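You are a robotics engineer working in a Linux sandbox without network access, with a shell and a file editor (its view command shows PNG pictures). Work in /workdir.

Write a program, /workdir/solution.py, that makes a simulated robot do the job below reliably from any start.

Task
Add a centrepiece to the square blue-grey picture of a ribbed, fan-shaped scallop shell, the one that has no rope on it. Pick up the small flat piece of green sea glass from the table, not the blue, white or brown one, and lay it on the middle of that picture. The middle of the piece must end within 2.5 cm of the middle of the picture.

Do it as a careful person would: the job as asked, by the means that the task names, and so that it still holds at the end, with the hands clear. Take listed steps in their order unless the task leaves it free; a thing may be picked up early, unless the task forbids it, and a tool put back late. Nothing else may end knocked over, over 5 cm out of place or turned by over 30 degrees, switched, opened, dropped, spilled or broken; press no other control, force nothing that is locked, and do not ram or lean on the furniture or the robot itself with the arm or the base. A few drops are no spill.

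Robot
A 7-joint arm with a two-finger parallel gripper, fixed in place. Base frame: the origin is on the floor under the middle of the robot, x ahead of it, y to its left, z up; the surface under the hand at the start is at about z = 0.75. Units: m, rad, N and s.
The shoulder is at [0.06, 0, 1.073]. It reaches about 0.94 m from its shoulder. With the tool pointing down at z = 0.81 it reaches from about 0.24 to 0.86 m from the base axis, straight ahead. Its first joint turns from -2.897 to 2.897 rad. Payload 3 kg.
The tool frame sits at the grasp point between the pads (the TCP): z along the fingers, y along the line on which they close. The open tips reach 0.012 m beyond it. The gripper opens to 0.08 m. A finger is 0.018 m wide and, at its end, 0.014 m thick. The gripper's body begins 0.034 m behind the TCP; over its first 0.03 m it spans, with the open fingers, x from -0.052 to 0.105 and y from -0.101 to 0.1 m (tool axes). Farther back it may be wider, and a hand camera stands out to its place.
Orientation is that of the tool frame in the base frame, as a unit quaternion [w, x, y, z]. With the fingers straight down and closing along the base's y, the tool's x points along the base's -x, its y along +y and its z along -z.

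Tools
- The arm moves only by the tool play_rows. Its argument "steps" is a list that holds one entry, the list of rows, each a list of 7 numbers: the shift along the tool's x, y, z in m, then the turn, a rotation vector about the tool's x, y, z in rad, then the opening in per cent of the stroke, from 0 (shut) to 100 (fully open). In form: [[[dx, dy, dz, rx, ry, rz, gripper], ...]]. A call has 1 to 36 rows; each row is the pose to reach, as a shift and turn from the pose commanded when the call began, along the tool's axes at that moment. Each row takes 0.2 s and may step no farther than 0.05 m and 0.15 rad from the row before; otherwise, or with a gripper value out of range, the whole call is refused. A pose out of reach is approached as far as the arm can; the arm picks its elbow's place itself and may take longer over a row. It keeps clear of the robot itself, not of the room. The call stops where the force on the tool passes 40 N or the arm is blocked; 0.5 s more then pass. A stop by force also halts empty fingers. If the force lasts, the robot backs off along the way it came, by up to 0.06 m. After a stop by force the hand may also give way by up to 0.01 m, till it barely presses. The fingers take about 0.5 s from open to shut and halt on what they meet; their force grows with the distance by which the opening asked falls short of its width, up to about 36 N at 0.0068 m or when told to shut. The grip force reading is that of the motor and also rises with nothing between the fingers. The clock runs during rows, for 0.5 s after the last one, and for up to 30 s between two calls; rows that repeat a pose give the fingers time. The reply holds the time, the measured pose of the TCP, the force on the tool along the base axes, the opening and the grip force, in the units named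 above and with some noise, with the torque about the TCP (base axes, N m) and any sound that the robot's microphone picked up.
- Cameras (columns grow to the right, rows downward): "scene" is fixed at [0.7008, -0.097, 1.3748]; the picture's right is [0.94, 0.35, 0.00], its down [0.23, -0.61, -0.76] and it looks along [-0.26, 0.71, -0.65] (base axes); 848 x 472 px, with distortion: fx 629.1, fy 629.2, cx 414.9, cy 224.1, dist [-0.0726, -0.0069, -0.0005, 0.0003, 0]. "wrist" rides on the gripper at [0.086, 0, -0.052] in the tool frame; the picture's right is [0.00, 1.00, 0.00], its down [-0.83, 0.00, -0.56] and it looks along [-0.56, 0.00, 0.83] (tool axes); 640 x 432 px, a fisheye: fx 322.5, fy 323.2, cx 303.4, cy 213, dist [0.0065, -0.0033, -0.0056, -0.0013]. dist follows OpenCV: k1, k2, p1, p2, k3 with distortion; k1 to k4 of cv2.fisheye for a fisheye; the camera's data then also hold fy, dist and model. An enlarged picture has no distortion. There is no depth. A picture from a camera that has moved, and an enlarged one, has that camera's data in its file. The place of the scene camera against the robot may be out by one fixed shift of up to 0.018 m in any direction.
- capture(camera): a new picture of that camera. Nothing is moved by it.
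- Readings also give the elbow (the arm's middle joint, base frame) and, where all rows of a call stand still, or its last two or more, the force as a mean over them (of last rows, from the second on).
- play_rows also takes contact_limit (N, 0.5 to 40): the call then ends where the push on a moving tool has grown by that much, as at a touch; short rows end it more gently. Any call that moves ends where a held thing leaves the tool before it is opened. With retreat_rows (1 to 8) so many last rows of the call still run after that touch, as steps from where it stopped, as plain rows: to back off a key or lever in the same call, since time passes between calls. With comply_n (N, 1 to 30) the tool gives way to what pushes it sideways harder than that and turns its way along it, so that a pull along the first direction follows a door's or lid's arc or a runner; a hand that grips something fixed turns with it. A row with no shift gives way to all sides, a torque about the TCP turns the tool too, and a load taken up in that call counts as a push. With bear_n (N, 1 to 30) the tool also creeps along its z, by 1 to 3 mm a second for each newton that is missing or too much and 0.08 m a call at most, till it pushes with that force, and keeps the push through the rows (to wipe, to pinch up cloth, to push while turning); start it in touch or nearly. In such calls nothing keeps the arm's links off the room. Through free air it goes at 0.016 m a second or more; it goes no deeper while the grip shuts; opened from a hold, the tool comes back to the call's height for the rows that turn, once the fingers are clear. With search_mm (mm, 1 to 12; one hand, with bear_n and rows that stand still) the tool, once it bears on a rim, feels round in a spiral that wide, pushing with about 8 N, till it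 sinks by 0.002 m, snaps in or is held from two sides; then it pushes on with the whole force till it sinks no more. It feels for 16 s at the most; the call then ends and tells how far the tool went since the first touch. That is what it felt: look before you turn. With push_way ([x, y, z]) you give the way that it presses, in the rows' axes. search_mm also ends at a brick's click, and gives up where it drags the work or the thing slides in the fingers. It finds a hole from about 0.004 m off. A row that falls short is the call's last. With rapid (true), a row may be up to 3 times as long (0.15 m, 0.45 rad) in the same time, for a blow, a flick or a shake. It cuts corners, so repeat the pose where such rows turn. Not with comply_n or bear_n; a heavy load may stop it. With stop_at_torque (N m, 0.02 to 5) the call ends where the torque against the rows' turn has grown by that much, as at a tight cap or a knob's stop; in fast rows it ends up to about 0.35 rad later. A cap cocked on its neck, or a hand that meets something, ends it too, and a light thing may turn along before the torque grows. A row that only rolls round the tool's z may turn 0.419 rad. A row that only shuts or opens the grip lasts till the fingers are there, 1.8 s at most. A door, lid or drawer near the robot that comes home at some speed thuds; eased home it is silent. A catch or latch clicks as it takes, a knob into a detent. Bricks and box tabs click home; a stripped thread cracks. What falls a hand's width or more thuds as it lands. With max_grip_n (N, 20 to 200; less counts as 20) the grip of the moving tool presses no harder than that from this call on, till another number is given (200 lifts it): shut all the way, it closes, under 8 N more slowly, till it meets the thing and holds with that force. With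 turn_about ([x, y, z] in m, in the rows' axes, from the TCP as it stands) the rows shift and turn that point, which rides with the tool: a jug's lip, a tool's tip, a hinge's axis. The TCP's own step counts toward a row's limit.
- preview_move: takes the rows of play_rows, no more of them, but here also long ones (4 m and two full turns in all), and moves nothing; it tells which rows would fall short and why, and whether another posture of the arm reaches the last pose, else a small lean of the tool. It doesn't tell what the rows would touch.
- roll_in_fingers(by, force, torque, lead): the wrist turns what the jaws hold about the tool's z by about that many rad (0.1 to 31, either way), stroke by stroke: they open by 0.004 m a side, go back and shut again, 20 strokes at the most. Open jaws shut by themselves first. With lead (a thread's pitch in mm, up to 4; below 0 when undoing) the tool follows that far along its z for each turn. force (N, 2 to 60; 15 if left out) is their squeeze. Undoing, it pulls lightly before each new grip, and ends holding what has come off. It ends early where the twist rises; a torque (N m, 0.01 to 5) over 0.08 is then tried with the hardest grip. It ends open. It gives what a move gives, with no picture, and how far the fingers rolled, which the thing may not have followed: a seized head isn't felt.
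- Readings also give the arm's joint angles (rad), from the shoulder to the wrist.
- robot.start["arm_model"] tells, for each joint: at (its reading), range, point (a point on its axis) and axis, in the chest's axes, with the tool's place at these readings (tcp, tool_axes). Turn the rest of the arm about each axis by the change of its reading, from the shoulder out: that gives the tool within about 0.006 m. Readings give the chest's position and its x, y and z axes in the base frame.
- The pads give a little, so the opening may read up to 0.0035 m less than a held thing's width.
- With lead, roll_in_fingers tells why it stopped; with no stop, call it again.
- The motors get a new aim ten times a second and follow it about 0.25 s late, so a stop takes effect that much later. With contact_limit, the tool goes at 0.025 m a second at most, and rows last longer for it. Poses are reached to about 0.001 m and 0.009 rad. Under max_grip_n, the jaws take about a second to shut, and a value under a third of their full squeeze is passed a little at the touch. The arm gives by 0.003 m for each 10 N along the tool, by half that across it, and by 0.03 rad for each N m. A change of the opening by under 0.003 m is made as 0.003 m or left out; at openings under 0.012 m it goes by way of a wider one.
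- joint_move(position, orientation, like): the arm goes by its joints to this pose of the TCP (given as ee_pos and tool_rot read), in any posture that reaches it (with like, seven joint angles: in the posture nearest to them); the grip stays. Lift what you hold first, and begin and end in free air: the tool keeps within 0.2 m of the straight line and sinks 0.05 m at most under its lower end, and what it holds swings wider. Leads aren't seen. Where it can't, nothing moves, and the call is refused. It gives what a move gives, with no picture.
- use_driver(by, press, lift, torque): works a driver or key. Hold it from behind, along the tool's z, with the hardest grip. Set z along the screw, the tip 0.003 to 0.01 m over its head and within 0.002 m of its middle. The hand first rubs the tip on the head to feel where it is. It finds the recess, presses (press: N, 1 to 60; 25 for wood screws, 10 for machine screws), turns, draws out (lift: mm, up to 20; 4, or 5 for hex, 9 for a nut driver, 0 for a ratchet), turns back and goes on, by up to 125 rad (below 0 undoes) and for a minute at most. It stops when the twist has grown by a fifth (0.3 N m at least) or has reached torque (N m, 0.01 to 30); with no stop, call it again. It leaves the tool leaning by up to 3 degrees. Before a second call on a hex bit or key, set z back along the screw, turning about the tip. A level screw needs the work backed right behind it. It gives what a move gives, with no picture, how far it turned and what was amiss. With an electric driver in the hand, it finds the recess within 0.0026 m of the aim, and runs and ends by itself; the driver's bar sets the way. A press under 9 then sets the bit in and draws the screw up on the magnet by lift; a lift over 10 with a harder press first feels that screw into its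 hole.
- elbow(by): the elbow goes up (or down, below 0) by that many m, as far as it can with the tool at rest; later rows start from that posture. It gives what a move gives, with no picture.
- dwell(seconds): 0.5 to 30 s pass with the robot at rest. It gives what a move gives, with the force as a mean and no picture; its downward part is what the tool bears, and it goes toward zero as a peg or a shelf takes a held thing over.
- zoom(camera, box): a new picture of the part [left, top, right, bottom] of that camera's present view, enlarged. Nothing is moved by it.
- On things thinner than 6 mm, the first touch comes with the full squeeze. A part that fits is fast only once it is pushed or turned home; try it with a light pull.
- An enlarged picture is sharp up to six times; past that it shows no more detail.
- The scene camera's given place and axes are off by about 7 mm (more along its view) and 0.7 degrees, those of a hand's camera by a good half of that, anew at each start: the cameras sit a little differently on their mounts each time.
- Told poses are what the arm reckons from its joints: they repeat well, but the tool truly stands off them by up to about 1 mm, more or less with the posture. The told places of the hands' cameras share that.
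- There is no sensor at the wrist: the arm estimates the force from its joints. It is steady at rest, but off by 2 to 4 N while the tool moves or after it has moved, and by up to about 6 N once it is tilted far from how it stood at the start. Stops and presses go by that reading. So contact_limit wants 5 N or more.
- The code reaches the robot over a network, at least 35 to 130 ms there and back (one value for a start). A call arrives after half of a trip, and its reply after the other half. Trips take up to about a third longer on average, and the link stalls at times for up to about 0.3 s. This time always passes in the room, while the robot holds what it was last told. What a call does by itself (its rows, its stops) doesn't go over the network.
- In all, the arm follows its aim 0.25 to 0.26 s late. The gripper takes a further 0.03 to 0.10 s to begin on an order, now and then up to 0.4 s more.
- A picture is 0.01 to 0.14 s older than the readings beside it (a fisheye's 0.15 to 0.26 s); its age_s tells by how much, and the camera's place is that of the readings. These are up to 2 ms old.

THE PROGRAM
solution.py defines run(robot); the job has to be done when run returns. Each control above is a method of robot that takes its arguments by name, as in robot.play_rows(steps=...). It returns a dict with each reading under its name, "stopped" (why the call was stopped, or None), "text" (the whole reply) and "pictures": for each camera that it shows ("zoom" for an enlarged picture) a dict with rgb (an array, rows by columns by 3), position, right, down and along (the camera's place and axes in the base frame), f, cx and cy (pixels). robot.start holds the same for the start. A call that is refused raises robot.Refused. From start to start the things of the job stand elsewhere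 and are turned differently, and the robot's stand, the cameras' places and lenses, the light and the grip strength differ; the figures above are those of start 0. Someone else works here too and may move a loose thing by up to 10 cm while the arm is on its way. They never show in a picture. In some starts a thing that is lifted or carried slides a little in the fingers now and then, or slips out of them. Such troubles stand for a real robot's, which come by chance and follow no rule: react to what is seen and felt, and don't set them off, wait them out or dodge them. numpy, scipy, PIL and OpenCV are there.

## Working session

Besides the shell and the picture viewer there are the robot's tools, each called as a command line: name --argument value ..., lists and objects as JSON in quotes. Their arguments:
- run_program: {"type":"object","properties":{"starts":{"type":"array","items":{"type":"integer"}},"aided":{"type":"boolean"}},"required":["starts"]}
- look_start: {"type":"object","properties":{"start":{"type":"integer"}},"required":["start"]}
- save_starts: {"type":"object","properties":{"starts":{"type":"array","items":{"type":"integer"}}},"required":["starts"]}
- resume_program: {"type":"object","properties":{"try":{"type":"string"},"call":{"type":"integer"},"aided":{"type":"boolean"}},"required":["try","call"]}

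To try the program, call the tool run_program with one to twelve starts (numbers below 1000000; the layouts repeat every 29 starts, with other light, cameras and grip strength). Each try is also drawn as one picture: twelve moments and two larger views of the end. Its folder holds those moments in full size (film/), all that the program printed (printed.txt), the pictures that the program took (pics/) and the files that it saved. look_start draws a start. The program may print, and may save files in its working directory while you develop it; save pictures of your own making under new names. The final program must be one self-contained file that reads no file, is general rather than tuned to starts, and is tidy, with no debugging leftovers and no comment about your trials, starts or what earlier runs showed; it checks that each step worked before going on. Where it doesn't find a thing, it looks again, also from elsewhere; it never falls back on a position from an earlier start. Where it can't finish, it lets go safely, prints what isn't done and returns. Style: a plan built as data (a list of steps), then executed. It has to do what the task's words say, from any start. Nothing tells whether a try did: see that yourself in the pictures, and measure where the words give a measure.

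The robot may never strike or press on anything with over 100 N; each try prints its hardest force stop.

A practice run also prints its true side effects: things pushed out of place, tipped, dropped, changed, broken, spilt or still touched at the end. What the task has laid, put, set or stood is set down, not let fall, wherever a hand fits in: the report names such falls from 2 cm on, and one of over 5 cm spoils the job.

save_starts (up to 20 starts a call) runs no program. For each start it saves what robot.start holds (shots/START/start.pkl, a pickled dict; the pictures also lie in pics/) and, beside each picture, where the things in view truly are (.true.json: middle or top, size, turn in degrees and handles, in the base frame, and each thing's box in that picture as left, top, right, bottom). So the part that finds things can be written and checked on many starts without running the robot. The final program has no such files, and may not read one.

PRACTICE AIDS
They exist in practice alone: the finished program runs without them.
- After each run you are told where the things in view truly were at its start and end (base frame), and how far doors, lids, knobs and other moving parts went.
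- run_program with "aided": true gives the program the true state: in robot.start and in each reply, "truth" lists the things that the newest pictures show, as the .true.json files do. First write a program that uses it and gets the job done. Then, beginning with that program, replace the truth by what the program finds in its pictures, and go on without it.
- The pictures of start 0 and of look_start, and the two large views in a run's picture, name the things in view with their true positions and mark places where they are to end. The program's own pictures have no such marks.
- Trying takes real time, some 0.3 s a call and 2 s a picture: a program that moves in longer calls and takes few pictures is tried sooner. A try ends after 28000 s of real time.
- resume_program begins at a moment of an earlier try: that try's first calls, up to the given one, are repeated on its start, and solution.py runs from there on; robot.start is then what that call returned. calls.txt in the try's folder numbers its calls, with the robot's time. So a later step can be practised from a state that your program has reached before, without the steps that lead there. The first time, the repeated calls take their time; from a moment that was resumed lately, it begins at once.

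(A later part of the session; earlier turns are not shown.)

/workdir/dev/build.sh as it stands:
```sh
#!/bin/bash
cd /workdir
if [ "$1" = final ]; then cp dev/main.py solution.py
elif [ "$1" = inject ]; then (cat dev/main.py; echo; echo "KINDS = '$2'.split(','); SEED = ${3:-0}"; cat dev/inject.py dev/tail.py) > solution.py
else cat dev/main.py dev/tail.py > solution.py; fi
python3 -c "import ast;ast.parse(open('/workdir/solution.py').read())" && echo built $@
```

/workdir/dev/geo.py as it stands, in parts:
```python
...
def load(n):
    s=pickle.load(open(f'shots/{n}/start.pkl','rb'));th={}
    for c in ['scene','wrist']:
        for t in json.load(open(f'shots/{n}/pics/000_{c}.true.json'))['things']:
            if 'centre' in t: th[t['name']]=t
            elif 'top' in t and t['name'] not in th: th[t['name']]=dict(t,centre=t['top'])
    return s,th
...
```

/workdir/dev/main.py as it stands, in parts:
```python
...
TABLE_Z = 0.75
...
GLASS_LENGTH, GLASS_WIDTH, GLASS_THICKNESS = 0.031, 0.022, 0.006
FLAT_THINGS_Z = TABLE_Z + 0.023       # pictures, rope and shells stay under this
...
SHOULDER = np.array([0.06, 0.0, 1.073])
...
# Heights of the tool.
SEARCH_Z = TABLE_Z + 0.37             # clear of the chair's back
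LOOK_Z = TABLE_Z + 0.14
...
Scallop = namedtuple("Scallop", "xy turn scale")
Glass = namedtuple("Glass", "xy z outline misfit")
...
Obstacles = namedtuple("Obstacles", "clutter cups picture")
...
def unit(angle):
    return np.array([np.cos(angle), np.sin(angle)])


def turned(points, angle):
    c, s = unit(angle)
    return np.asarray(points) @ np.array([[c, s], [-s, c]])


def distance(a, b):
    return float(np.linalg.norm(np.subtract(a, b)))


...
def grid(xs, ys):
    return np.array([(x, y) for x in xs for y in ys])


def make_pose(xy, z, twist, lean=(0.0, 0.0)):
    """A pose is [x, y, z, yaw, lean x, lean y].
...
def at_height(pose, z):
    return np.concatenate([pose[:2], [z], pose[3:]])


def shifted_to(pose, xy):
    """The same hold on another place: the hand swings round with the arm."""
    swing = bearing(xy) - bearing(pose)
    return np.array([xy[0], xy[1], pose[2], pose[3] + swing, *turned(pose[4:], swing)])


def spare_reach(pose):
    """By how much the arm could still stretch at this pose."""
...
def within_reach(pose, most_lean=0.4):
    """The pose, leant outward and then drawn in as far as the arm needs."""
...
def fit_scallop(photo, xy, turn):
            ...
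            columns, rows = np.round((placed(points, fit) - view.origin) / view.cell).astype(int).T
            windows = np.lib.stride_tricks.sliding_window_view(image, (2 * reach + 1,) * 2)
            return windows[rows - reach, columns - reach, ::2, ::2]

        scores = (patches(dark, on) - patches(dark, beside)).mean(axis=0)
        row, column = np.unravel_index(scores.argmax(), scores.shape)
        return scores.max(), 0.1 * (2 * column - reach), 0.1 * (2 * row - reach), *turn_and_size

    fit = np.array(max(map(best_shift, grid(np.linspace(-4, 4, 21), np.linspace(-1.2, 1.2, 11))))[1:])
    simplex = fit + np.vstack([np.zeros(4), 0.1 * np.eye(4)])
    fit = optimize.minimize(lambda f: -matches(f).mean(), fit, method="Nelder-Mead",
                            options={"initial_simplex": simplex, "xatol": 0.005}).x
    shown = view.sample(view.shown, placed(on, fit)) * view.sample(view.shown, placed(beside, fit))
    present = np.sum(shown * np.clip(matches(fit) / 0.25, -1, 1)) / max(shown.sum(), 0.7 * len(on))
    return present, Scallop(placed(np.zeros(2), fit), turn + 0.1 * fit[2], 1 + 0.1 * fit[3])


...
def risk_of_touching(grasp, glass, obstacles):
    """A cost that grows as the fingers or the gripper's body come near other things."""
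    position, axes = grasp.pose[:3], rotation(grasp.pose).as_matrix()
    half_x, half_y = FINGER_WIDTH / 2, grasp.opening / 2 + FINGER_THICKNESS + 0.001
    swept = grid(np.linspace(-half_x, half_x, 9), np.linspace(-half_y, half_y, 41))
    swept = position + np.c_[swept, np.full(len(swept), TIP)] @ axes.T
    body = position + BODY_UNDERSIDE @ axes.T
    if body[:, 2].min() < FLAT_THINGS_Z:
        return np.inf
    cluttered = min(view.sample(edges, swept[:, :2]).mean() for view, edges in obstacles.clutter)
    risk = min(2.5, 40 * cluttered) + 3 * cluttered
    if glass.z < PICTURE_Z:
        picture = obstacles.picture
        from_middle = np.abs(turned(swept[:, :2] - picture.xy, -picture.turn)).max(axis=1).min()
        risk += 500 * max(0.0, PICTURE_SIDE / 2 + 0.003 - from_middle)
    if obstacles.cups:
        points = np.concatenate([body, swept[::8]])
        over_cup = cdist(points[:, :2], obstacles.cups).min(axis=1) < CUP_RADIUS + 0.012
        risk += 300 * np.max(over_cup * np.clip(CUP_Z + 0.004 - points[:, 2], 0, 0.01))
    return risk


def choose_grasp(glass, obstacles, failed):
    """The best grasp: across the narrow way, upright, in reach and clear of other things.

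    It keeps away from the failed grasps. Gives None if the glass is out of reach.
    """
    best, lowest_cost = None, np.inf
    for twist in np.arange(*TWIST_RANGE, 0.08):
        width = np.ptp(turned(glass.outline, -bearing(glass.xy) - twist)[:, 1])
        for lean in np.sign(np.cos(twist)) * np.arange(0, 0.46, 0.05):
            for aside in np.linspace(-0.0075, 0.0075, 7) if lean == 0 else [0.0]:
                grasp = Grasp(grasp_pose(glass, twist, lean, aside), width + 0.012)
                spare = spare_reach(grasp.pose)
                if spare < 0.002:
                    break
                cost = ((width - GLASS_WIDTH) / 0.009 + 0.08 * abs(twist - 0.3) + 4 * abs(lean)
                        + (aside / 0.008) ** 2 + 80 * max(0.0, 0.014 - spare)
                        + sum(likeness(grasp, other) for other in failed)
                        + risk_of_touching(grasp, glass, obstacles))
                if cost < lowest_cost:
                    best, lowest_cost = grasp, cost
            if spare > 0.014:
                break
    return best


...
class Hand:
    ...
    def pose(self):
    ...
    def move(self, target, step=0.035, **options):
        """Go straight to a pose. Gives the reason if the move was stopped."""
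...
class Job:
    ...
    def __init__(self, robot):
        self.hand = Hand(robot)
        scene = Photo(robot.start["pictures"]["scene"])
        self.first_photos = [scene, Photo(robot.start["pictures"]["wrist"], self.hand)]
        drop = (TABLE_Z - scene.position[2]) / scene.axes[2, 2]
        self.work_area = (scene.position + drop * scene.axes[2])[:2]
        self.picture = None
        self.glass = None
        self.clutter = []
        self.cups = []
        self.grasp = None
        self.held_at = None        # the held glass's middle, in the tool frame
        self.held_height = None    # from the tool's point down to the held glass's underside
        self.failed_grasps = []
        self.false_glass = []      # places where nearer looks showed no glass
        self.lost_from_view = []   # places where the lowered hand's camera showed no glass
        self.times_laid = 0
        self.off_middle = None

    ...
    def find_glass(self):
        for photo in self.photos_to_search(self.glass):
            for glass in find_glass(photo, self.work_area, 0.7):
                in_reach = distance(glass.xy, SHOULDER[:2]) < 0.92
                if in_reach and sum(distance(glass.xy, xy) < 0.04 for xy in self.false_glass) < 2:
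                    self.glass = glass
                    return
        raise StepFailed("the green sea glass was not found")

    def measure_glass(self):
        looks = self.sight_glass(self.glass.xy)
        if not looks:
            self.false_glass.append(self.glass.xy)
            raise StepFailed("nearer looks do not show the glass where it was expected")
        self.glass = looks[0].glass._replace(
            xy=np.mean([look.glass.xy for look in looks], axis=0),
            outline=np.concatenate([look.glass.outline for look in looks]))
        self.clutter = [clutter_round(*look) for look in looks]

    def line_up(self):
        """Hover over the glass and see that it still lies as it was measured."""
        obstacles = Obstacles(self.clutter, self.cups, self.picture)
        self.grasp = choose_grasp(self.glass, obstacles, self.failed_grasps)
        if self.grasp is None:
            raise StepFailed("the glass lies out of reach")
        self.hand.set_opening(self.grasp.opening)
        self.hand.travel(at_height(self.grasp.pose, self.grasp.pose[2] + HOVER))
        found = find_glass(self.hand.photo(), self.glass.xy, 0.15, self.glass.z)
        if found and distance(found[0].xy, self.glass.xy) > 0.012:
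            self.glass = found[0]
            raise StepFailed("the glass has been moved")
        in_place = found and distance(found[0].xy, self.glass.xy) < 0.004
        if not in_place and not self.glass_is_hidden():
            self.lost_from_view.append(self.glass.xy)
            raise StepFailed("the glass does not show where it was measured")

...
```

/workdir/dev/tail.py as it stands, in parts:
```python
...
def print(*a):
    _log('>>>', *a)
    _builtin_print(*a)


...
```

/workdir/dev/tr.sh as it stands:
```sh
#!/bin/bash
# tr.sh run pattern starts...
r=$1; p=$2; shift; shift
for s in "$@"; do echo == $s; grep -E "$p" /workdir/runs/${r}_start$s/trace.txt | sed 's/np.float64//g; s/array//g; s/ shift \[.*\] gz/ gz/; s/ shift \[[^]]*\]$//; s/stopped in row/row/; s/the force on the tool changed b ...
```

```bash
cd /workdir; python3 - <<'E'
import json,glob,numpy as np
f=sorted(glob.glob('shots/0/pics/*scene*.true.json'))[0]
print(open(f).read()[:2500])
E
```

```text
{"time_s": 0.0, "things": [{"name": "green sea glass", "centre": [0.476, 0.559, 0.753], "size": [0.031, 0.022, 0.006], "yaw": 137.0, "tilt": 0, "foot_top_z": [0.75, 0.756], "box": [409, 224, 426, 238]}, {"name": "scallop canvas", "top": [0.662, 0.384, 0.767], "size": [0.174, 0.174], "yaw": -180.0}, {"name": "nautilus picture", "centre": [0.271, 0.459, 0.761], "size": [0.251, 0.271, 0.024], "yaw": -177.0, "tilt": 0, "foot_top_z": [0.749, 0.773], "box": [142, 168, 371, 322]}, {"name": "blue sea glass", "centre": [0.481, 0.5, 0.753], "size": [0.033, 0.021, 0.006], "yaw": 180.0, "tilt": 0, "foot_top_z": [0.75, 0.756], "box": [395, 250, 416, 264]}, {"name": "hanging rope", "centre": [0.338, 0.572, 0.772], "corners": [[0.3, 0.551, 0.776], [0.374, 0.599, 0.759], [0.37, 0.6, 0.758], [0.293, 0.556, 0.777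]], "top_z": 0.778, "box": [302, 189, 358, 203]}, {"name": "rope knot", "centre": [0.277, 0.559, 0.78], "size": [0.031, 0.034, 0.025], "yaw": 180.0, "tilt": 3, "foot_top_z": [0.767, 0.793], "box": [284, 178, 308, 199]}, {"name": "hanging rope", "centre": [0.229, 0.603, 0.76], "corners": [[0.274, 0.576, 0.775], [0.273, 0.599, 0.765], [0.163, 0.591, 0.758], [0.163, 0.591, 0.758]], "top_z": 0.775, "box": [249, 169, 311, 186]}, {"name": "scallop canvas", "centre": [0.662, 0.384, 0.761], "size": [0.204, 0.204, 0.021], "yaw": -180.0, "tilt": 0, "foot_top_z": [0.75, 0.771], "box": [404, 271, 606, 450]}, {"name": "black cup", "centre": [0.682, 0.566, 0.772], "size": [0.056, 0.056, 0.044], "yaw": 180.0, "tilt": 0, "foot_top_z": [0.75, 0.794], "box": [536, 226, 582, 272]}, {"name": "auger shell", "centre": [0.452, 0.734, 0.757], "size": [0.055, 0.015, 0.014], "yaw": -160.0, "tilt": 0, "foot_top_z": [0.75, 0.764], "box": [422, 157, 453, 167]}, {"name": "sand dollar", "centre": [0.335, 0.75, 0.754], "size": [0.058, 0.057, 0.008], "yaw": 180.0, "tilt": 0, "foot_top_z": [0.75, 0.758], "box": [362, 137, 394, 156]}]}
```

```bash
cd /workdir; python3 - <<'E'
import json,glob,numpy as np,re,os
for s in range(20):
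    f=sorted(glob.glob(f'shots/{s}/pics/*scene*.true.json'))[0]
    T=json.load(open(f))['things']
    g=[t for t in T if t['name']=='green sea glass']
    c=[t for t in T if t['name']=='scallop canvas' and 'centre' in t]
    def r(p): return np.hypot(p[0]-0.06,p[1])
    print(s, g and (g[0]['centre'], round(r(g[0]['centre']),3), round(np.hypot(*g[0]['centre'][:2]),3)), c and (c[0]['centre'], round(r(c[0]['centre']),3)))
print()
for d in sorted(glob.glob('runs/*')):
    p=d+'/trace.txt'
    if not os.path.exists(p): continue
    t=open(p).read()
    gl=[np.array([float(a) for a in m.split()]) for m in re.findall(r'measure the glass: .* glass \[([^\]]*)\]',t)]
    pr=open(d+'/printed.txt').read() if os.path.exists(d+'/printed.txt') else ''
    print(d[5:], ' '.join(f"({g[0]:.2f},{g[1]:.2f}|{np.hypot(g[0]-.06,g[1]):.3f})" for g in gl[:4]), 'MOVED' if 'moved' in pr else '')
E
```

```text
0 ([0.476, 0.559, 0.753], np.float64(0.697), np.float64(0.734)) ([0.662, 0.384, 0.761], np.float64(0.714))
1 ([0.459, 0.46, 0.753], np.float64(0.609), np.float64(0.65)) ([0.612, 0.434, 0.761], np.float64(0.702))
2 ([0.468, 0.45, 0.753], np.float64(0.607), np.float64(0.649)) ([0.612, 0.435, 0.761], np.float64(0.703))
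3 ([0.451, 0.543, 0.753], np.float64(0.669), np.float64(0.706)) []
4 ([0.211, 0.266, 0.753], np.float64(0.306), np.float64(0.34)) ([0.562, 0.384, 0.761], np.float64(0.632))
5 ([0.42, 0.599, 0.753], np.float64(0.699), np.float64(0.732)) ([0.612, 0.435, 0.761], np.float64(0.703))
6 ([0.414, 0.393, 0.753], np.float64(0.529), np.float64(0.571)) ([0.612, 0.385, 0.761], np.float64(0.673))
7 ([0.456, 0.413, 0.753], np.float64(0.572), np.float64(0.615)) []
8 ([0.456, 0.614, 0.753], np.float64(0.731), np.float64(0.765)) ([0.612, 0.384, 0.761], np.float64(0.672))
9 ([0.383, 0.53, 0.753], np.float64(0.621), np.float64(0.654)) ([0.612, 0.385, 0.761], np.float64(0.673))
10 ([0.357, 0.273, 0.753], np.float64(0.403), np.float64(0.449)) ([0.662, 0.384, 0.761], np.float64(0.714))
11 ([0.434, 0.45, 0.753], np.float64(0.585), np.float64(0.625)) []
12 ([0.45, 0.612, 0.753], np.float64(0.726), np.float64(0.76)) []
13 ([0.313, 0.256, 0.753], np.float64(0.36), np.float64(0.404)) []
14 ([0.529, 0.614, 0.753], np.float64(0.773), np.float64(0.81)) ([0.662, 0.435, 0.761], np.float64(0.743))
15 ([0.439, 0.452, 0.753], np.float64(0.59), np.float64(0.63)) []
16 ([0.511, 0.569, 0.753], np.float64(0.726), np.float64(0.765)) ([0.612, 0.435, 0.761], np.float64(0.703))
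17 ([0.403, 0.609, 0.753], np.float64(0.699), np.float64(0.73)) ([0.612, 0.434, 0.761], np.float64(0.702))
18 ([0.324, 0.321, 0.753], np.float64(0.416), np.float64(0.456)) []
19 ([0.454, 0.575, 0.753], np.float64(0.697), np.float64(0.733)) []

008_start1 (0.46,0.46|0.610) 
008_start11 (0.44,0.45|0.586) 
008_start12 (0.45,0.61|0.725) 
008_start13 (0.31,0.26|0.360) 
008_start14 (0.53,0.61|0.772) 
008_start9 (0.38,0.53|0.621) 
009_start10 (0.36,0.27|0.403) (0.32,0.33|0.419) 
009_start34 (0.42,0.60|0.698) 
009_start38 (0.38,0.53|0.623) 
009_start4 (0.21,0.27|0.306) 
009_start40 (0.44,0.45|0.586) 
009_start41 (0.45,0.61|0.725) (0.39,0.58|0.673) 
009_start42 (0.31,0.26|0.360) 
009_start43 (0.53,0.61|0.772) (0.53,0.69|0.840) 
010_start16 (0.51,0.57|0.726) (0.55,0.57|0.749) 
010_start18 (0.32,0.32|0.416) (0.40,0.38|0.505) (0.48,0.40|0.585) (0.48,0.40|0.585) 
010_start19 (0.45,0.57|0.695) (0.51,0.58|0.732) (0.57,0.50|0.714) 
010_start2 (0.47,0.45|0.609) (0.43,0.50|0.620) (0.51,0.48|0.658) (0.50,0.48|0.657) 
010_start3 (0.45,0.54|0.670) (0.37,0.56|0.644) (0.47,0.48|0.629) 
010_start6 (0.41,0.39|0.529) (0.49,0.39|0.579) (0.40,0.35|0.486) 
012_start2 (0.50,0.48|0.655) 
013_start12 (0.45,0.61|0.725) (0.53,0.50|0.686) 
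013_start14 (0.53,0.62|0.773) (0.61,0.57|0.790) (0.62,0.59|0.813) MOVED
013_start16 (0.51,0.57|0.727) (0.52,0.56|0.722) (0.51,0.55|0.712) 
013_start17 (0.40,0.61|0.699) (0.37,0.56|0.638) (0.49,0.49|0.657) MOVED
013_start37 (0.46,0.61|0.732) (0.41,0.69|0.772) (0.58,0.52|0.739) 
013_start45 (0.51,0.57|0.726) (0.53,0.58|0.751) 
013_start7 (0.46,0.41|0.573) (0.38,0.42|0.532) (0.49,0.42|0.601) MOVED
013_start8 (0.46,0.61|0.731) (0.42,0.57|0.672) (0.49,0.50|0.660) MOVED
014_start29 (0.48,0.56|0.697) (0.68,0.34|0.710) (0.71,0.43|0.775) 
014_start30 (0.46,0.46|0.610) (0.60,0.49|0.734) 
014_start31 (0.47,0.45|0.608) (0.45,0.50|0.636) (0.36,0.49|0.574) (0.44,0.50|0.630) 
014_start32 (0.45,0.54|0.669) (0.43,0.62|0.719) (0.60,0.52|0.751) MOVED
014_start33 (0.21,0.27|0.307) (0.59,0.35|0.631) 
014_start35 (0.41,0.39|0.530) (0.54,0.65|0.810) (0.50,0.69|0.818) MOVED
014_start36 (0.46,0.41|0.573) (0.45,0.33|0.512) (0.65,0.33|0.679) (0.62,0.37|0.675) MOVED
014_start39 (0.36,0.27|0.402) (0.64,0.56|0.804) 
015_start46 (0.40,0.61|0.700) (0.37,0.57|0.648) (0.54,0.70|0.852) MOVED
015_start47 (0.32,0.32|0.416) (0.40,0.35|0.487) (0.55,0.70|0.856) MOVED
015_start5 (0.42,0.60|0.699) (0.46,0.68|0.789) (0.56,0.72|0.875) (0.56,0.72|0.874) 
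016_start15 (0.44,0.45|0.591) (0.36,0.51|0.593) 
016_start44 (0.44,0.45|0.590) (0.44,0.51|0.633) 
016_start48 (0.45,0.57|0.696) (0.42,0.49|0.611) (0.45,0.50|0.635) MOVED
016_start58 (0.48,0.56|0.696) (0.47,0.61|0.736) (0.51,0.52|0.683) 
```

```bash
cd /workdir; cp dev/main.py dev/main_v2.py; python3 - <<'E'
p='dev/main.py'; s=open(p).read()
def rep(a,b):
    global s
    assert s.count(a)==1,(a,s.count(a)); s=s.replace(a,b)
rep("""    if body[:, 2].min() < FLAT_THINGS_Z:
        return np.inf
""","""    lowest = body[:, 2].min()
    if lowest < TABLE_Z + 2 * GLASS_THICKNESS:
        return np.inf
""")
rep("""    risk = min(2.5, 40 * cluttered) + 3 * cluttered
""","""    risk = min(2.5, 40 * cluttered) + 3 * cluttered
    if lowest < FLAT_THINGS_Z:
        risk += 6 + 300 * (FLAT_THINGS_Z - lowest)
""")
rep("np.arange(0, 0.46, 0.05)","np.arange(0, 0.61, 0.05)")
rep("""        self.false_glass = []      # places where nearer looks showed no glass
""","""        self.dead_ends = []        # places where nearer looks showed no glass within reach
""")
rep("sum(distance(glass.xy, xy) < 0.04 for xy in self.false_glass) < 2","sum(distance(glass.xy, xy) < 0.04 for xy in self.dead_ends) < 2")
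rep("self.false_glass.append(self.glass.xy)","self.dead_ends.append(self.glass.xy)")
rep("""        if self.grasp is None:
            raise""","""        if self.grasp is None:
            self.dead_ends.append(self.glass.xy)
            raise""")
rep('''"the green sea glass was not found"''','''"no green sea glass was found within reach"''')
rep("""    fit = np.array(max(map(best_shift, grid(np.linspace(-4, 4, 21), np.linspace(-1.2, 1.2, 11))))[1:])
""","""    turns_and_sizes = grid(np.linspace(-4, 4, 21), np.linspace(-1.2, 1.2, 11))
    fit = np.array(max(map(best_shift, turns_and_sizes))[1:])
""")
rep("SEARCH_Z = TABLE_Z + 0.37             # clear","SEARCH_Z = TABLE_Z + 0.37               # clear")
open(p,'w').write(s)
E
cat dev/inject.py; awk 'length>100' dev/main.py
python3 - <<'E'
import sys; sys.path.insert(0,'/workdir/dev')
import numpy as np, main as m
class V:
    def sample(self,e,p): return np.zeros(len(p))
pic=m.Scallop(np.array([0.61,0.38]),0,1)
for r in (0.78,0.82,0.85,0.865,0.875,0.885,0.895,0.905,0.915):
    out=[]
    for yaw in (0,0.8,1.57):
        b=0.98; xy=m.SHOULDER[:2]+r*m.unit(b)
        a=np.linspace(0,6.28,24); o=m.turned(np.c_[0.0155*np.cos(a),0.011*np.sin(a)],b+yaw)
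        g=m.choose_grasp(m.Glass(xy,0.753,o,0),m.Obstacles([(V(),None)],[],pic),[])
        out.append('None' if g is None else 'tw %.2f lean %.2f open %.3f spare %.3f'%(g.pose[3]-b,np.hypot(*g.pose[4:]),g.opening,m.spare_reach(g.pose)))
    print(r,' | '.join(out))
E
```

```text
# ---- development: let go of the glass during the first carry, at a chosen place
def _inject():
    carry = Job.carry
    def faulty(job):
        hand = job.hand
        if getattr(job, "dropped", False):
            return carry(job)
        job.dropped = True
        rng = np.random.default_rng(int(abs(job.work_area[0]) * 1e6) + SEED)
        kind = KINDS[rng.integers(len(KINDS))]
        start, pic = hand.pose[:2], job.picture.xy
        if kind == "edge":
            way = np.linspace(start, pic, 400)
            out = np.abs(way - pic).max(axis=1) - 0.102
            xy = way[np.argmin(np.abs(out - rng.uniform(-0.004, 0.022)))]
        elif kind == "beads":
            xy = pic + (0.03, -0.045) + rng.uniform(-0.02, 0.02, 2)
        elif kind == "blue":
            xy = pic + (-0.181, 0.116) + rng.uniform(0.005, 0.028) * unit(rng.uniform(0, 7))
        elif kind == "canvas":
            xy = pic + rng.uniform(-0.09, 0.0, 2) * (1, rng.choice([-1, 1]))
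        elif kind == "cup":
            xy = pic + (0.02, 0.182) + rng.uniform(0.055, 0.075) * unit(rng.uniform(2.6, 4.2))
        elif kind == "rope":
            xy = pic + (-0.391, 0.075) + (rng.uniform(0.13, 0.15), rng.uniform(-0.12, 0.12))
        elif kind == "far":
            xy = SHOULDER[:2] + rng.uniform(0.85, 0.865) * unit(rng.uniform(0.88, 1.0))
        hand.move(within_reach(shifted_to(hand.pose, xy)), step=0.025)
        hand.set_opening(0.032)
        hand.set_opening(0)
        _log("INJECT", kind, xy, xy - pic)
        job.glass = job.glass._replace(xy=hand.pose[:2])
        raise StepFailed("injected drop: " + kind)
    PLAN[7] = PLAN[7]._replace(action=faulty)
_inject()
0.78 tw 0.00 lean 0.00 open 0.034 spare 0.019 | tw 0.80 lean 0.00 open 0.034 spare 0.019 | tw 1.52 lean 0.00 open 0.034 spare 0.019
0.82 tw 0.00 lean 0.20 open 0.034 spare 0.013 | tw 0.32 lean 0.20 open 0.036 spare 0.012 | tw 0.00 lean 0.20 open 0.043 spare 0.013
0.85 tw 3.12 lean 0.40 open 0.034 spare 0.014 | tw 3.20 lean 0.40 open 0.038 spare 0.014 | tw 3.12 lean 0.40 open 0.043 spare 0.014
0.865 tw 3.12 lean 0.45 open 0.034 spare 0.005 | tw 3.20 lean 0.45 open 0.038 spare 0.005 | tw 3.12 lean 0.45 open 0.043 spare 0.005
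0.875 tw 3.12 lean 0.55 open 0.034 spare 0.006 | tw 3.20 lean 0.55 open 0.038 spare 0.006 | tw 3.12 lean 0.55 open 0.043 spare 0.006
0.885 None | None | None
0.895 None | None | None
0.905 None | None | None
0.915 None | None | None
```

```bash
cd /workdir; dev/build.sh; grep -n -E "INJECT|measure the glass|injected" runs/015_start5/trace.txt | head -6 | cut -c1-160; sed -n 40,75p runs/015_start5/calls.txt | cut -c1-140
```

```text
built
9:[17.5s cpu 0.3] measure the glass: pose [0.4207 0.5987 0.8906 0.5258 0.     0.    ] open 0.0799 pic [0.6123 0.435 ] glass [0.4202 0.5985] shift [-0.0004 -0.00
15:[35.8s cpu 0.3] measure the glass: pose [0.4599 0.6798 0.8903 2.14   0.0027 0.0008] open 0.0798 pic [0.6123 0.435 ] glass [0.4596 0.6798] shift [-0.0004 -0.0
23:INJECT far [0.5452 0.7051] [-0.0671  0.2701]
25:>>> carry: injected drop: far
34:[87.4s cpu 0.3] measure the glass: pose [0.5544 0.7168 0.8904 2.0678 0.2414 0.3465] open 0.0797 pic [0.6124 0.4352] glass [0.5567 0.7206] shift [-0.0005 -0.0
40:[98.5s cpu 0.3] measure the glass: pose [0.5523 0.7152 0.89   2.0706 0.2391 0.3477] open 0.0797 pic [0.6124 0.4352] glass [0.5551 0.7199] shift [-0.0005 -0.0
40 58.5 s play_rows
41 59.9 s play_rows
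42 61.3 s play_rows
43 62.4 s play_rows
44 65.0 s play_rows
45 65.1 s capture
46 68.7 s play_rows
47 69.6 s play_rows
48 69.7 s capture
49 73.0 s play_rows
50 73.1 s capture
51 76.1 s play_rows
52 76.2 s capture
53 77.4 s play_rows
54 80.5 s play_rows
55 80.6 s capture
56 82.6 s play_rows
57 83.6 s play_rows
58 83.7 s capture
59 87.4 s play_rows
60 87.5 s capture
61 88.9 s play_rows
62 91.7 s play_rows
63 91.7 s capture
64 93.8 s play_rows
65 94.8 s play_rows
66 94.8 s capture
67 98.5 s play_rows
68 98.6 s capture
69 100.0 s play_rows
70 102.9 s play_rows
71 103.0 s capture
72 105.0 s play_rows
73 106.2 s play_rows
74 106.2 s capture
75 109.9 s play_rows
```

resume_program --try "015_start5" --call 60

```text
start 5: the program ran to its end; ended at 209 s after 63 calls; force stops 0; side effects: none; picture: runs/017_start5/film.png
truly, at the start (base frame, m): green sea glass middle [0.42, 0.599, 0.753], turned 155.0 degrees; scallop canvas top [0.612, 0.435, 0.767], turned -180.0 degrees; scallop canvas middle [0.612, 0.435, 0.761], turned -180.0 degrees; blue sea glass middle [0.431, 0.55, 0.753], turned -180.0 degrees; nautilus picture middle [0.221, 0.509, 0.761], turned -177.0 degrees; hanging rope middle [0.288, 0.622, 0.772]; rope knot middle [0.227, 0.609, 0.78], turned 180.0 degrees; black cup middle [0.632, 0.617, 0.772], turned -180.0 degrees
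truly, at the end (base frame, m): green sea glass middle [0.621, 0.748, 0.753], turned -2.0 degrees; scallop canvas top [0.612, 0.435, 0.767], turned -180.0 degrees; scallop canvas middle [0.612, 0.435, 0.761], turned -180.0 degrees
pick up: the fingers do not hold the glass
find the glass: no green sea glass was found within reach
Not done: the green sea glass is not known to lie on the middle of the scallop picture. Steps left: find the glass, measure the glass, line up, reach down, pick up, carry, set down, check.
```

```bash
cd /workdir; sed 's/np.float64//g; s/array//g' runs/017_start5/trace.txt | cut -c1-260; ls runs/017_start5/pics runs/017_start5/film; sed -n 60,130p runs/017_start5/calls.txt | tr '\n' ';'
```

```text
   scallop [0.92 0.19 0.17] (([0.6243, 0.4169]), (-0.007), (0.9875))
[87.5s cpu 1.2] find the picture: pose [0.5543 0.7169 0.8905 2.0688 0.241  0.3463] open 0.0797 pic [0.6243 0.4169] glass None shift [0. 0. 0.]
   scallop [0.97 0.25 0.22] (([0.6135, 0.4388]), (0.003), (1.0115))
   scallop [0.98 0.3  0.16] (([0.6091, 0.4378]), (0.0), (1.0119))
   scallop [0.96 0.27 0.18] (([0.6077, 0.4332]), (0.0), (1.0118))
[100.4s cpu 1.0] measure the picture: pose [ 0.6077  0.437   0.9104  2.1767  0.0045 -0.0001] open 0.0797 pic [0.6117 0.4348] glass None shift [-0.     -0.004   0.0023]
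[100.4s cpu 0.2] find the glass: pose [ 0.6077  0.437   0.9104  2.1767  0.0045 -0.0001] open 0.0797 pic [0.6117 0.4348] glass [0.571 0.7  ] shift [-0.     -0.004   0.0023]
   triangulate [0.5562 0.7204 0.7531] miss 0.0002 [(([0.5561, 0.7203]), (0.17)), (([0.5563, 0.7207]), (0.12))]
[107.2s cpu 0.3] measure the glass: pose [0.553  0.7162 0.8903 0.4686 0.2369 0.3527] open 0.0797 pic [0.6117 0.4348] glass [0.5562 0.7205] shift [-0.     -0.004   0.0023] gz 0.7530 misfit 0.15 cups [[0.636, 0.629], [0.641, 0.622], [0.519, 0.287], [0.632, 0.617
   grasp Grasp(pose=([0.5547, 0.7194, 0.765 , 3.7677, 0.4862, 0.3516]), opening=(0.04176397130325139)) ('twist 2.80 aside', ([-0.0014, -0.001 ]))
[117.5s cpu 0.2] line up: pose [0.5552 0.7196 0.8027 3.7652 0.489  0.3496] open 0.0417 pic [0.6117 0.4348] glass [0.5562 0.7205] shift [-0.     -0.004   0.0023]
   play 8 {'contact_limit': 6} -> None z 0.7749 F [ 0.6 -1.4 -1.3]
   play 7 {'contact_limit': 6} -> None z 0.7681 F [ 0.7 -1.  -1.2]
   play 15 {'contact_limit': 6} -> stopped in row 8: the force on the tool changed by as much as was asked; the commanded pose now lies z 0.7659 F [-0.2 -2.1 -0.1]
[124.0s cpu 0.0] reach down: pose [0.5544 0.7195 0.7659 3.7718 0.484  0.3564] open 0.0417 pic [0.6117 0.4348] glass [0.5562 0.7205] shift [-0.     -0.004   0.0023]
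[127.4s cpu 0.0] pick up: pose [0.5547 0.7191 0.7659 3.7692 0.4811 0.3525] open 0.0421 pic [0.6117 0.4348] glass [0.5562 0.7205] shift [-0.     -0.004   0.0023]
>>> pick up: the fingers do not hold the glass
[208.9s cpu 4.8] find the glass: pose [ 0.7667  0.2382  1.1199  3.3258 -0.0022  0.0018] open 0.0799 pic [0.6117 0.4348] glass [0.5562 0.7205] shift [-0.     -0.004   0.0023]
>>> find the glass: no green sea glass was found within reach
>>> Not done: the green sea glass is not known to lie on the middle of the scallop picture. Steps left: find the glass, measure the glass, line up, reach down, pick up, carry, set down, check.
runs/017_start5/film:
00_0s.png
01_19s.png
02_38s.png
03_51s.png
04_69s.png
05_88s.png
06_107s.png
07_129s.png
08_157s.png
09_168s.png
10_198s.png
11_209s.png

runs/017_start5/pics:
074_wrist.json
074_wrist.png
075_scene.json
075_scene.png
078_wrist.json
078_wrist.png
080_wrist.json
080_wrist.png
083_wrist.json
083_wrist.png
085_wrist.json
085_wrist.png
088_wrist.json
088_wrist.png
094_wrist.json
094_wrist.png
099_wrist.json
099_wrist.png
109_wrist.json
109_wrist.png
111_wrist.json
111_wrist.png
114_wrist.json
114_wrist.png
119_wrist.json
119_wrist.png
121_wrist.json
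121_wrist.png
123_wrist.json
123_wrist.png
126_wrist.json
126_wrist.png
127_scene.json
127_scene.png
130_wrist.json
130_wrist.png
133_wrist.json
133_wrist.png
135_wrist.json
135_wrist.png
137_wrist.json
137_wrist.png
138_scene.json
138_scene.png
142_wrist.json
142_wrist.png
144_wrist.json
144_wrist.png
146_wrist.json
146_wrist.png
149_wrist.json
149_wrist.png
150_scene.json
150_scene.png
60 87.5 s capture;61 87.6 s capture;62 93.6 s play_rows;63 93.7 s capture;64 97.0 s play_rows;65 97.1 s capture;66 100.4 s play_rows;67 100.4 s capture;68 103.5 s play_rows;69 103.5 s capture;70 107.2 s play_rows;71 107.3 s capture;72 109.1 s play_rows;73 114.1 s play_rows;74 116.1 s play_rows;75 117.5 s play_rows;76 117.5 s capture;77 119.8 s play_rows;78 121.8 s play_rows;79 124.0 s play_rows;80 124.1 s capture;81 126.2 s play_rows;82 127.4 s play_rows;83 128.9 s play_rows;84 130.1 s play_rows;85 131.3 s play_rows;86 136.4 s play_rows;87 137.6 s play_rows;88 137.7 s capture;89 141.4 s play_rows;90 141.4 s capture;91 145.1 s play_rows;92 145.2 s capture;93 147.2 s play_rows;94 152.4 s play_rows;95 156.8 s play_rows;96 156.8 s capture;97 160.3 s play_rows;98 160.3 s capture;99 164.0 s play_rows;100 164.0 s capture;101 167.7 s play_rows;102 167.8 s capture;103 168.1 s capture;104 173.3 s play_rows;105 176.5 s play_rows;106 176.6 s capture;107 180.0 s play_rows;108 180.1 s capture;109 183.7 s play_rows;110 183.8 s capture;111 187.5 s play_rows;112 187.5 s capture;113 187.9 s capture;114 193.0 s play_rows;115 198.0 s play_rows;116 198.1 s capture;117 201.5 s play_rows;118 201.6 s capture;119 205.2 s play_rows;120 205.3 s capture;121 208.9 s play_rows;122 209.0 s capture;123 209.3 s capture;
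```

View /workdir/runs/017_start5/film.png

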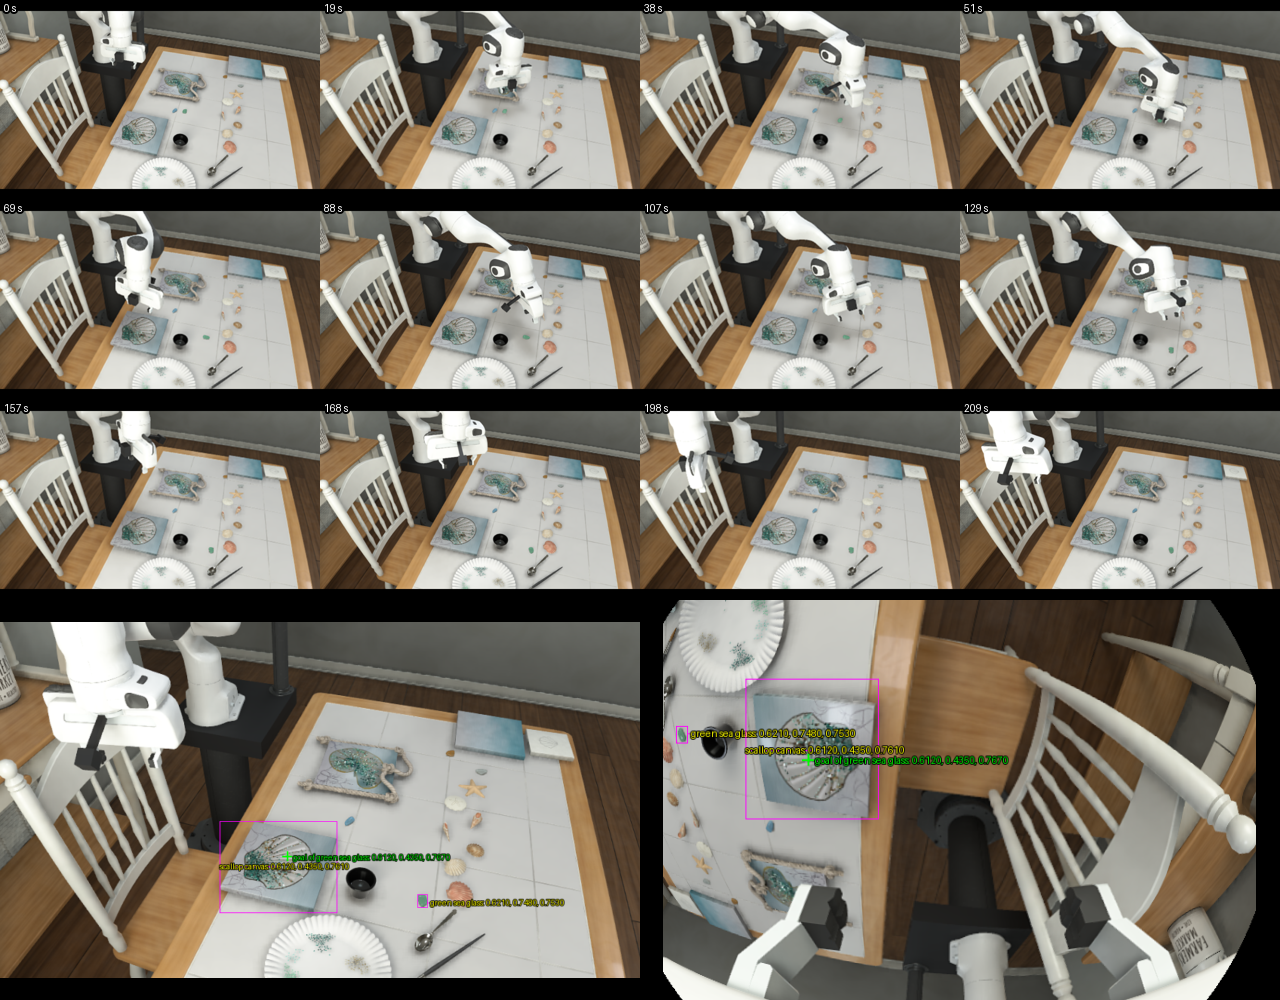

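```bash
cd /workdir; python3 - <<'E'
from PIL import Image
a=[Image.open(f'runs/017_start5/pics/{n}_wrist.png') for n in ('094','099')]
W=Image.new('RGB',(1280,432))
for i,x in enumerate(a): W.paste(x,(640*i,0))
b=a[1].crop((200,180,420,380)).resize((880,800),Image.LANCZOS)
O=Image.new('RGB',(1280,1232)); O.paste(W,(0,0)); O.paste(b,(200,432)); O.save('dev/a.png')
E
dev/tr.sh 015 'grasp|reach down|pick up|>>>' 46 47; dev/tr.sh 009 'grasp|reach down|pick up|>>>' 43
```

```text
== 46
   grasp Grasp(pose=([ 0.4017,  0.6107,  0.762 , -0.2193,  0.    , -0.    ]), opening=(0.031688462709691195)) ('twist -1.28 aside', ([0., 0.]))
>>> line up: the glass has been moved
   grasp Grasp(pose=([ 0.3742,  0.567 ,  0.762 ,  2.6649,  0.    , -0.    ]), opening=(0.03198126086245279)) ('twist 1.60 aside', ([0., 0.]))
[50.7s cpu 0.0] reach down: pose [0.3738 0.5669 0.7628 2.6652 0.     0.    ] open 0.0322 pic [0.613  0.4347] glass [0.3742 0.567 ]
[53.4s cpu 0.0] pick up: pose [ 0.374   0.5661  0.7996  2.6633 -0.0078  0.0019] open 0.0180 pic [0.613  0.4347] glass [0.3742 0.567 ]
>>> carry: injected drop: far
   grasp Grasp(pose=([0.5379, 0.7051, 0.7646, 3.7751, 0.3224, 0.2368]), opening=(0.03754104549658005)) ('twist 2.80 aside', ([0.0001, 0.0001]))
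[104.8s cpu 0.0] reach down: pose [0.5376 0.7053 0.7656 3.7722 0.3211 0.236 ] open 0.0372 pic [0.6128 0.4347] glass [0.5378 0.705 ]
[107.5s cpu 0.0] pick up: pose [0.5372 0.7051 0.7993 3.7722 0.3211 0.236 ] open 0.0170 pic [0.6128 0.4347] glass [0.5378 0.705 ]
>>> Done: the green sea glass lies 0.7 cm from the middle of the scallop picture.
== 47
   grasp Grasp(pose=([ 0.3236,  0.3223,  0.762 ,  2.6453,  0.    , -0.    ]), opening=(0.03156360803204544)) ('twist 1.76 aside', ([0., 0.]))
>>> line up: the glass has been moved
   grasp Grasp(pose=([ 0.3992,  0.3498,  0.762 , -0.6393,  0.    , -0.    ]), opening=(0.03160915117649926)) ('twist -1.44 aside', ([0., 0.]))
[56.7s cpu 0.0] reach down: pose [ 0.3996  0.3502  0.7628 -0.6429 -0.0044  0.0057] open 0.0317 pic [0.6122 0.4342] glass [0.3992 0.3498]
[59.4s cpu 0.0] pick up: pose [ 0.3991  0.3497  0.7992 -0.6429 -0.0051  0.0038] open 0.0177 pic [0.6122 0.4342] glass [0.3992 0.3498]
>>> carry: injected drop: far
   grasp Grasp(pose=([0.5497, 0.7029, 0.7646, 3.7624, 0.3254, 0.2327]), opening=(0.03798423413620686)) ('twist 2.80 aside', ([0.0001, 0.0001]))
[110.6s cpu 0.0] reach down: pose [0.5501 0.7024 0.7655 3.7612 0.3216 0.2298] open 0.0395 pic [0.6127 0.4343] glass [0.5495 0.7028]
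[113.5s cpu 0.0] pick up: pose [0.5495 0.703  0.8001 3.7573 0.3248 0.2406] open 0.0177 pic [0.6127 0.4343] glass [0.5495 0.7028]
>>> Done: the green sea glass lies 0.7 cm from the middle of the scallop picture.
== 43
   grasp twist, lean, aside, opening [-0.16    0.      0.      0.0322]
>>> line up: the glass no longer lies where it was measured
   grasp twist, lean, aside, opening [ 2.96   -0.35    0.      0.0322]
>>> Done: the green sea glass lies 0.5 cm from the middle of the scallop picture.
```

View /workdir/dev/a.png

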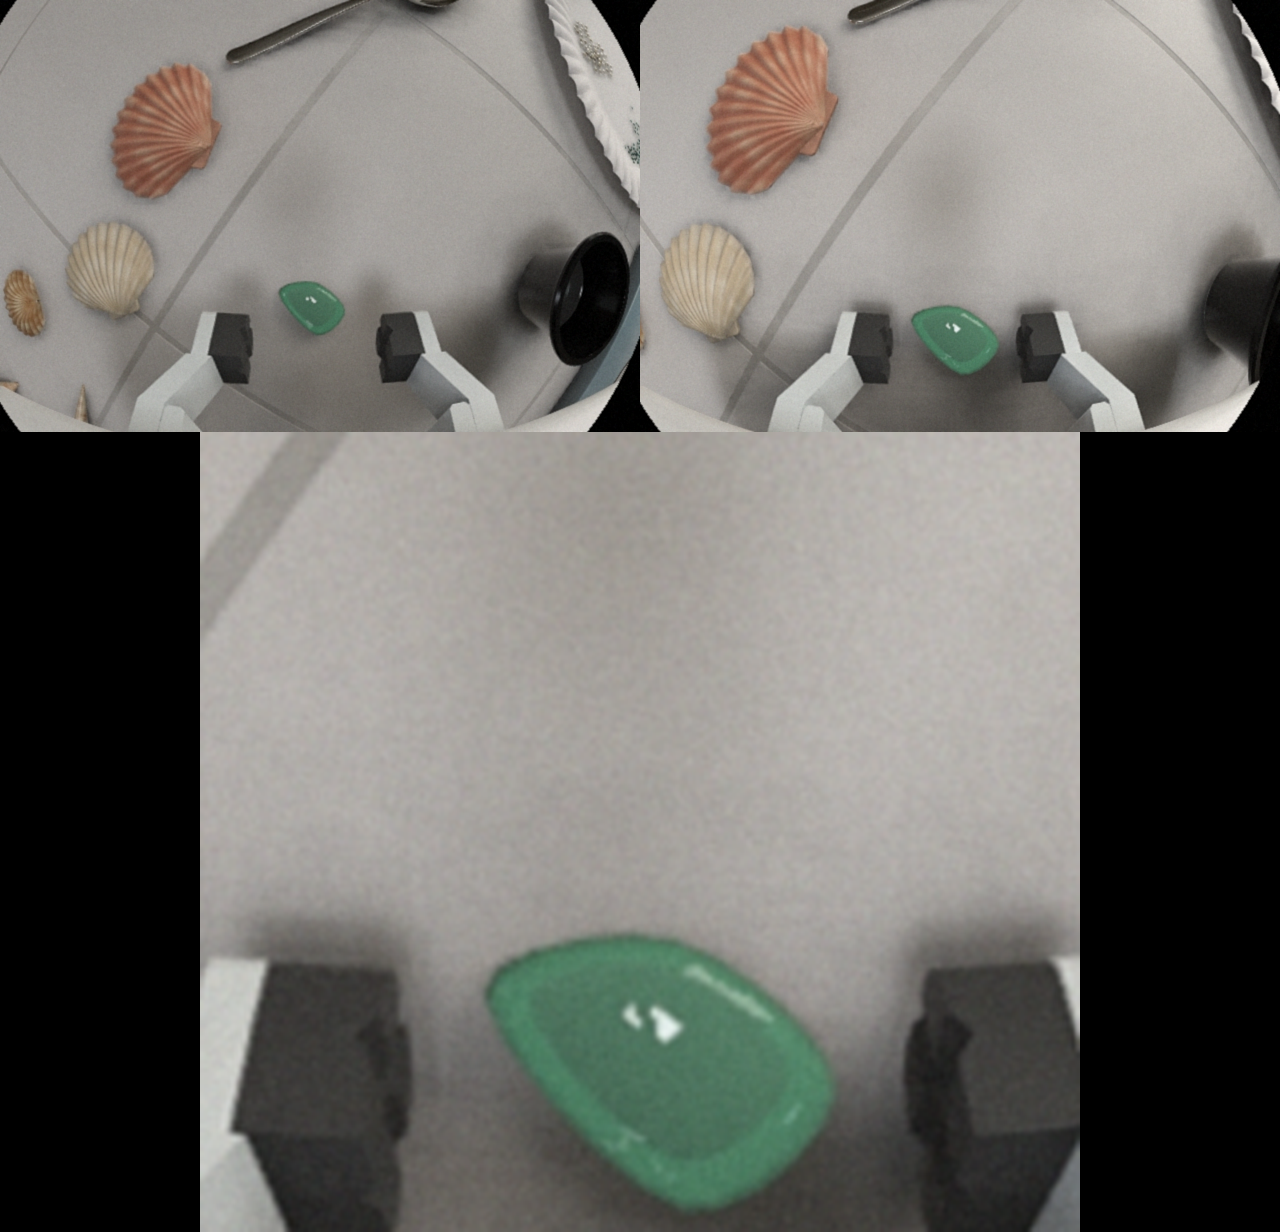

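```bash
cd /workdir; python3 - <<'E'
p='dev/inject.py'; s=open(p).read()
s=s.replace('''        hand.move(within_reach(shifted_to(hand.pose, xy)), step=0.025)
''','''        if kind == "cross":
            xy = SHOULDER[:2] + rng.uniform(0.82, 0.85) * unit(rng.uniform(0.95, 1.0))
            hand.move(at_height(hand.pose, 0.82))
            p = within_reach(make_pose(xy, 0.82, 1.57 + rng.uniform(-0.7, 0.7)))
            hand.move(p, step=0.025)
            hand.move(at_height(p, 0.787), step=0.01, contact_limit=6)
        else:
            hand.move(within_reach(shifted_to(hand.pose, xy)), step=0.025)
''')
open(p,'w').write(s)
E
dev/build.sh inject cross 1
```

```text
built inject cross 1
```

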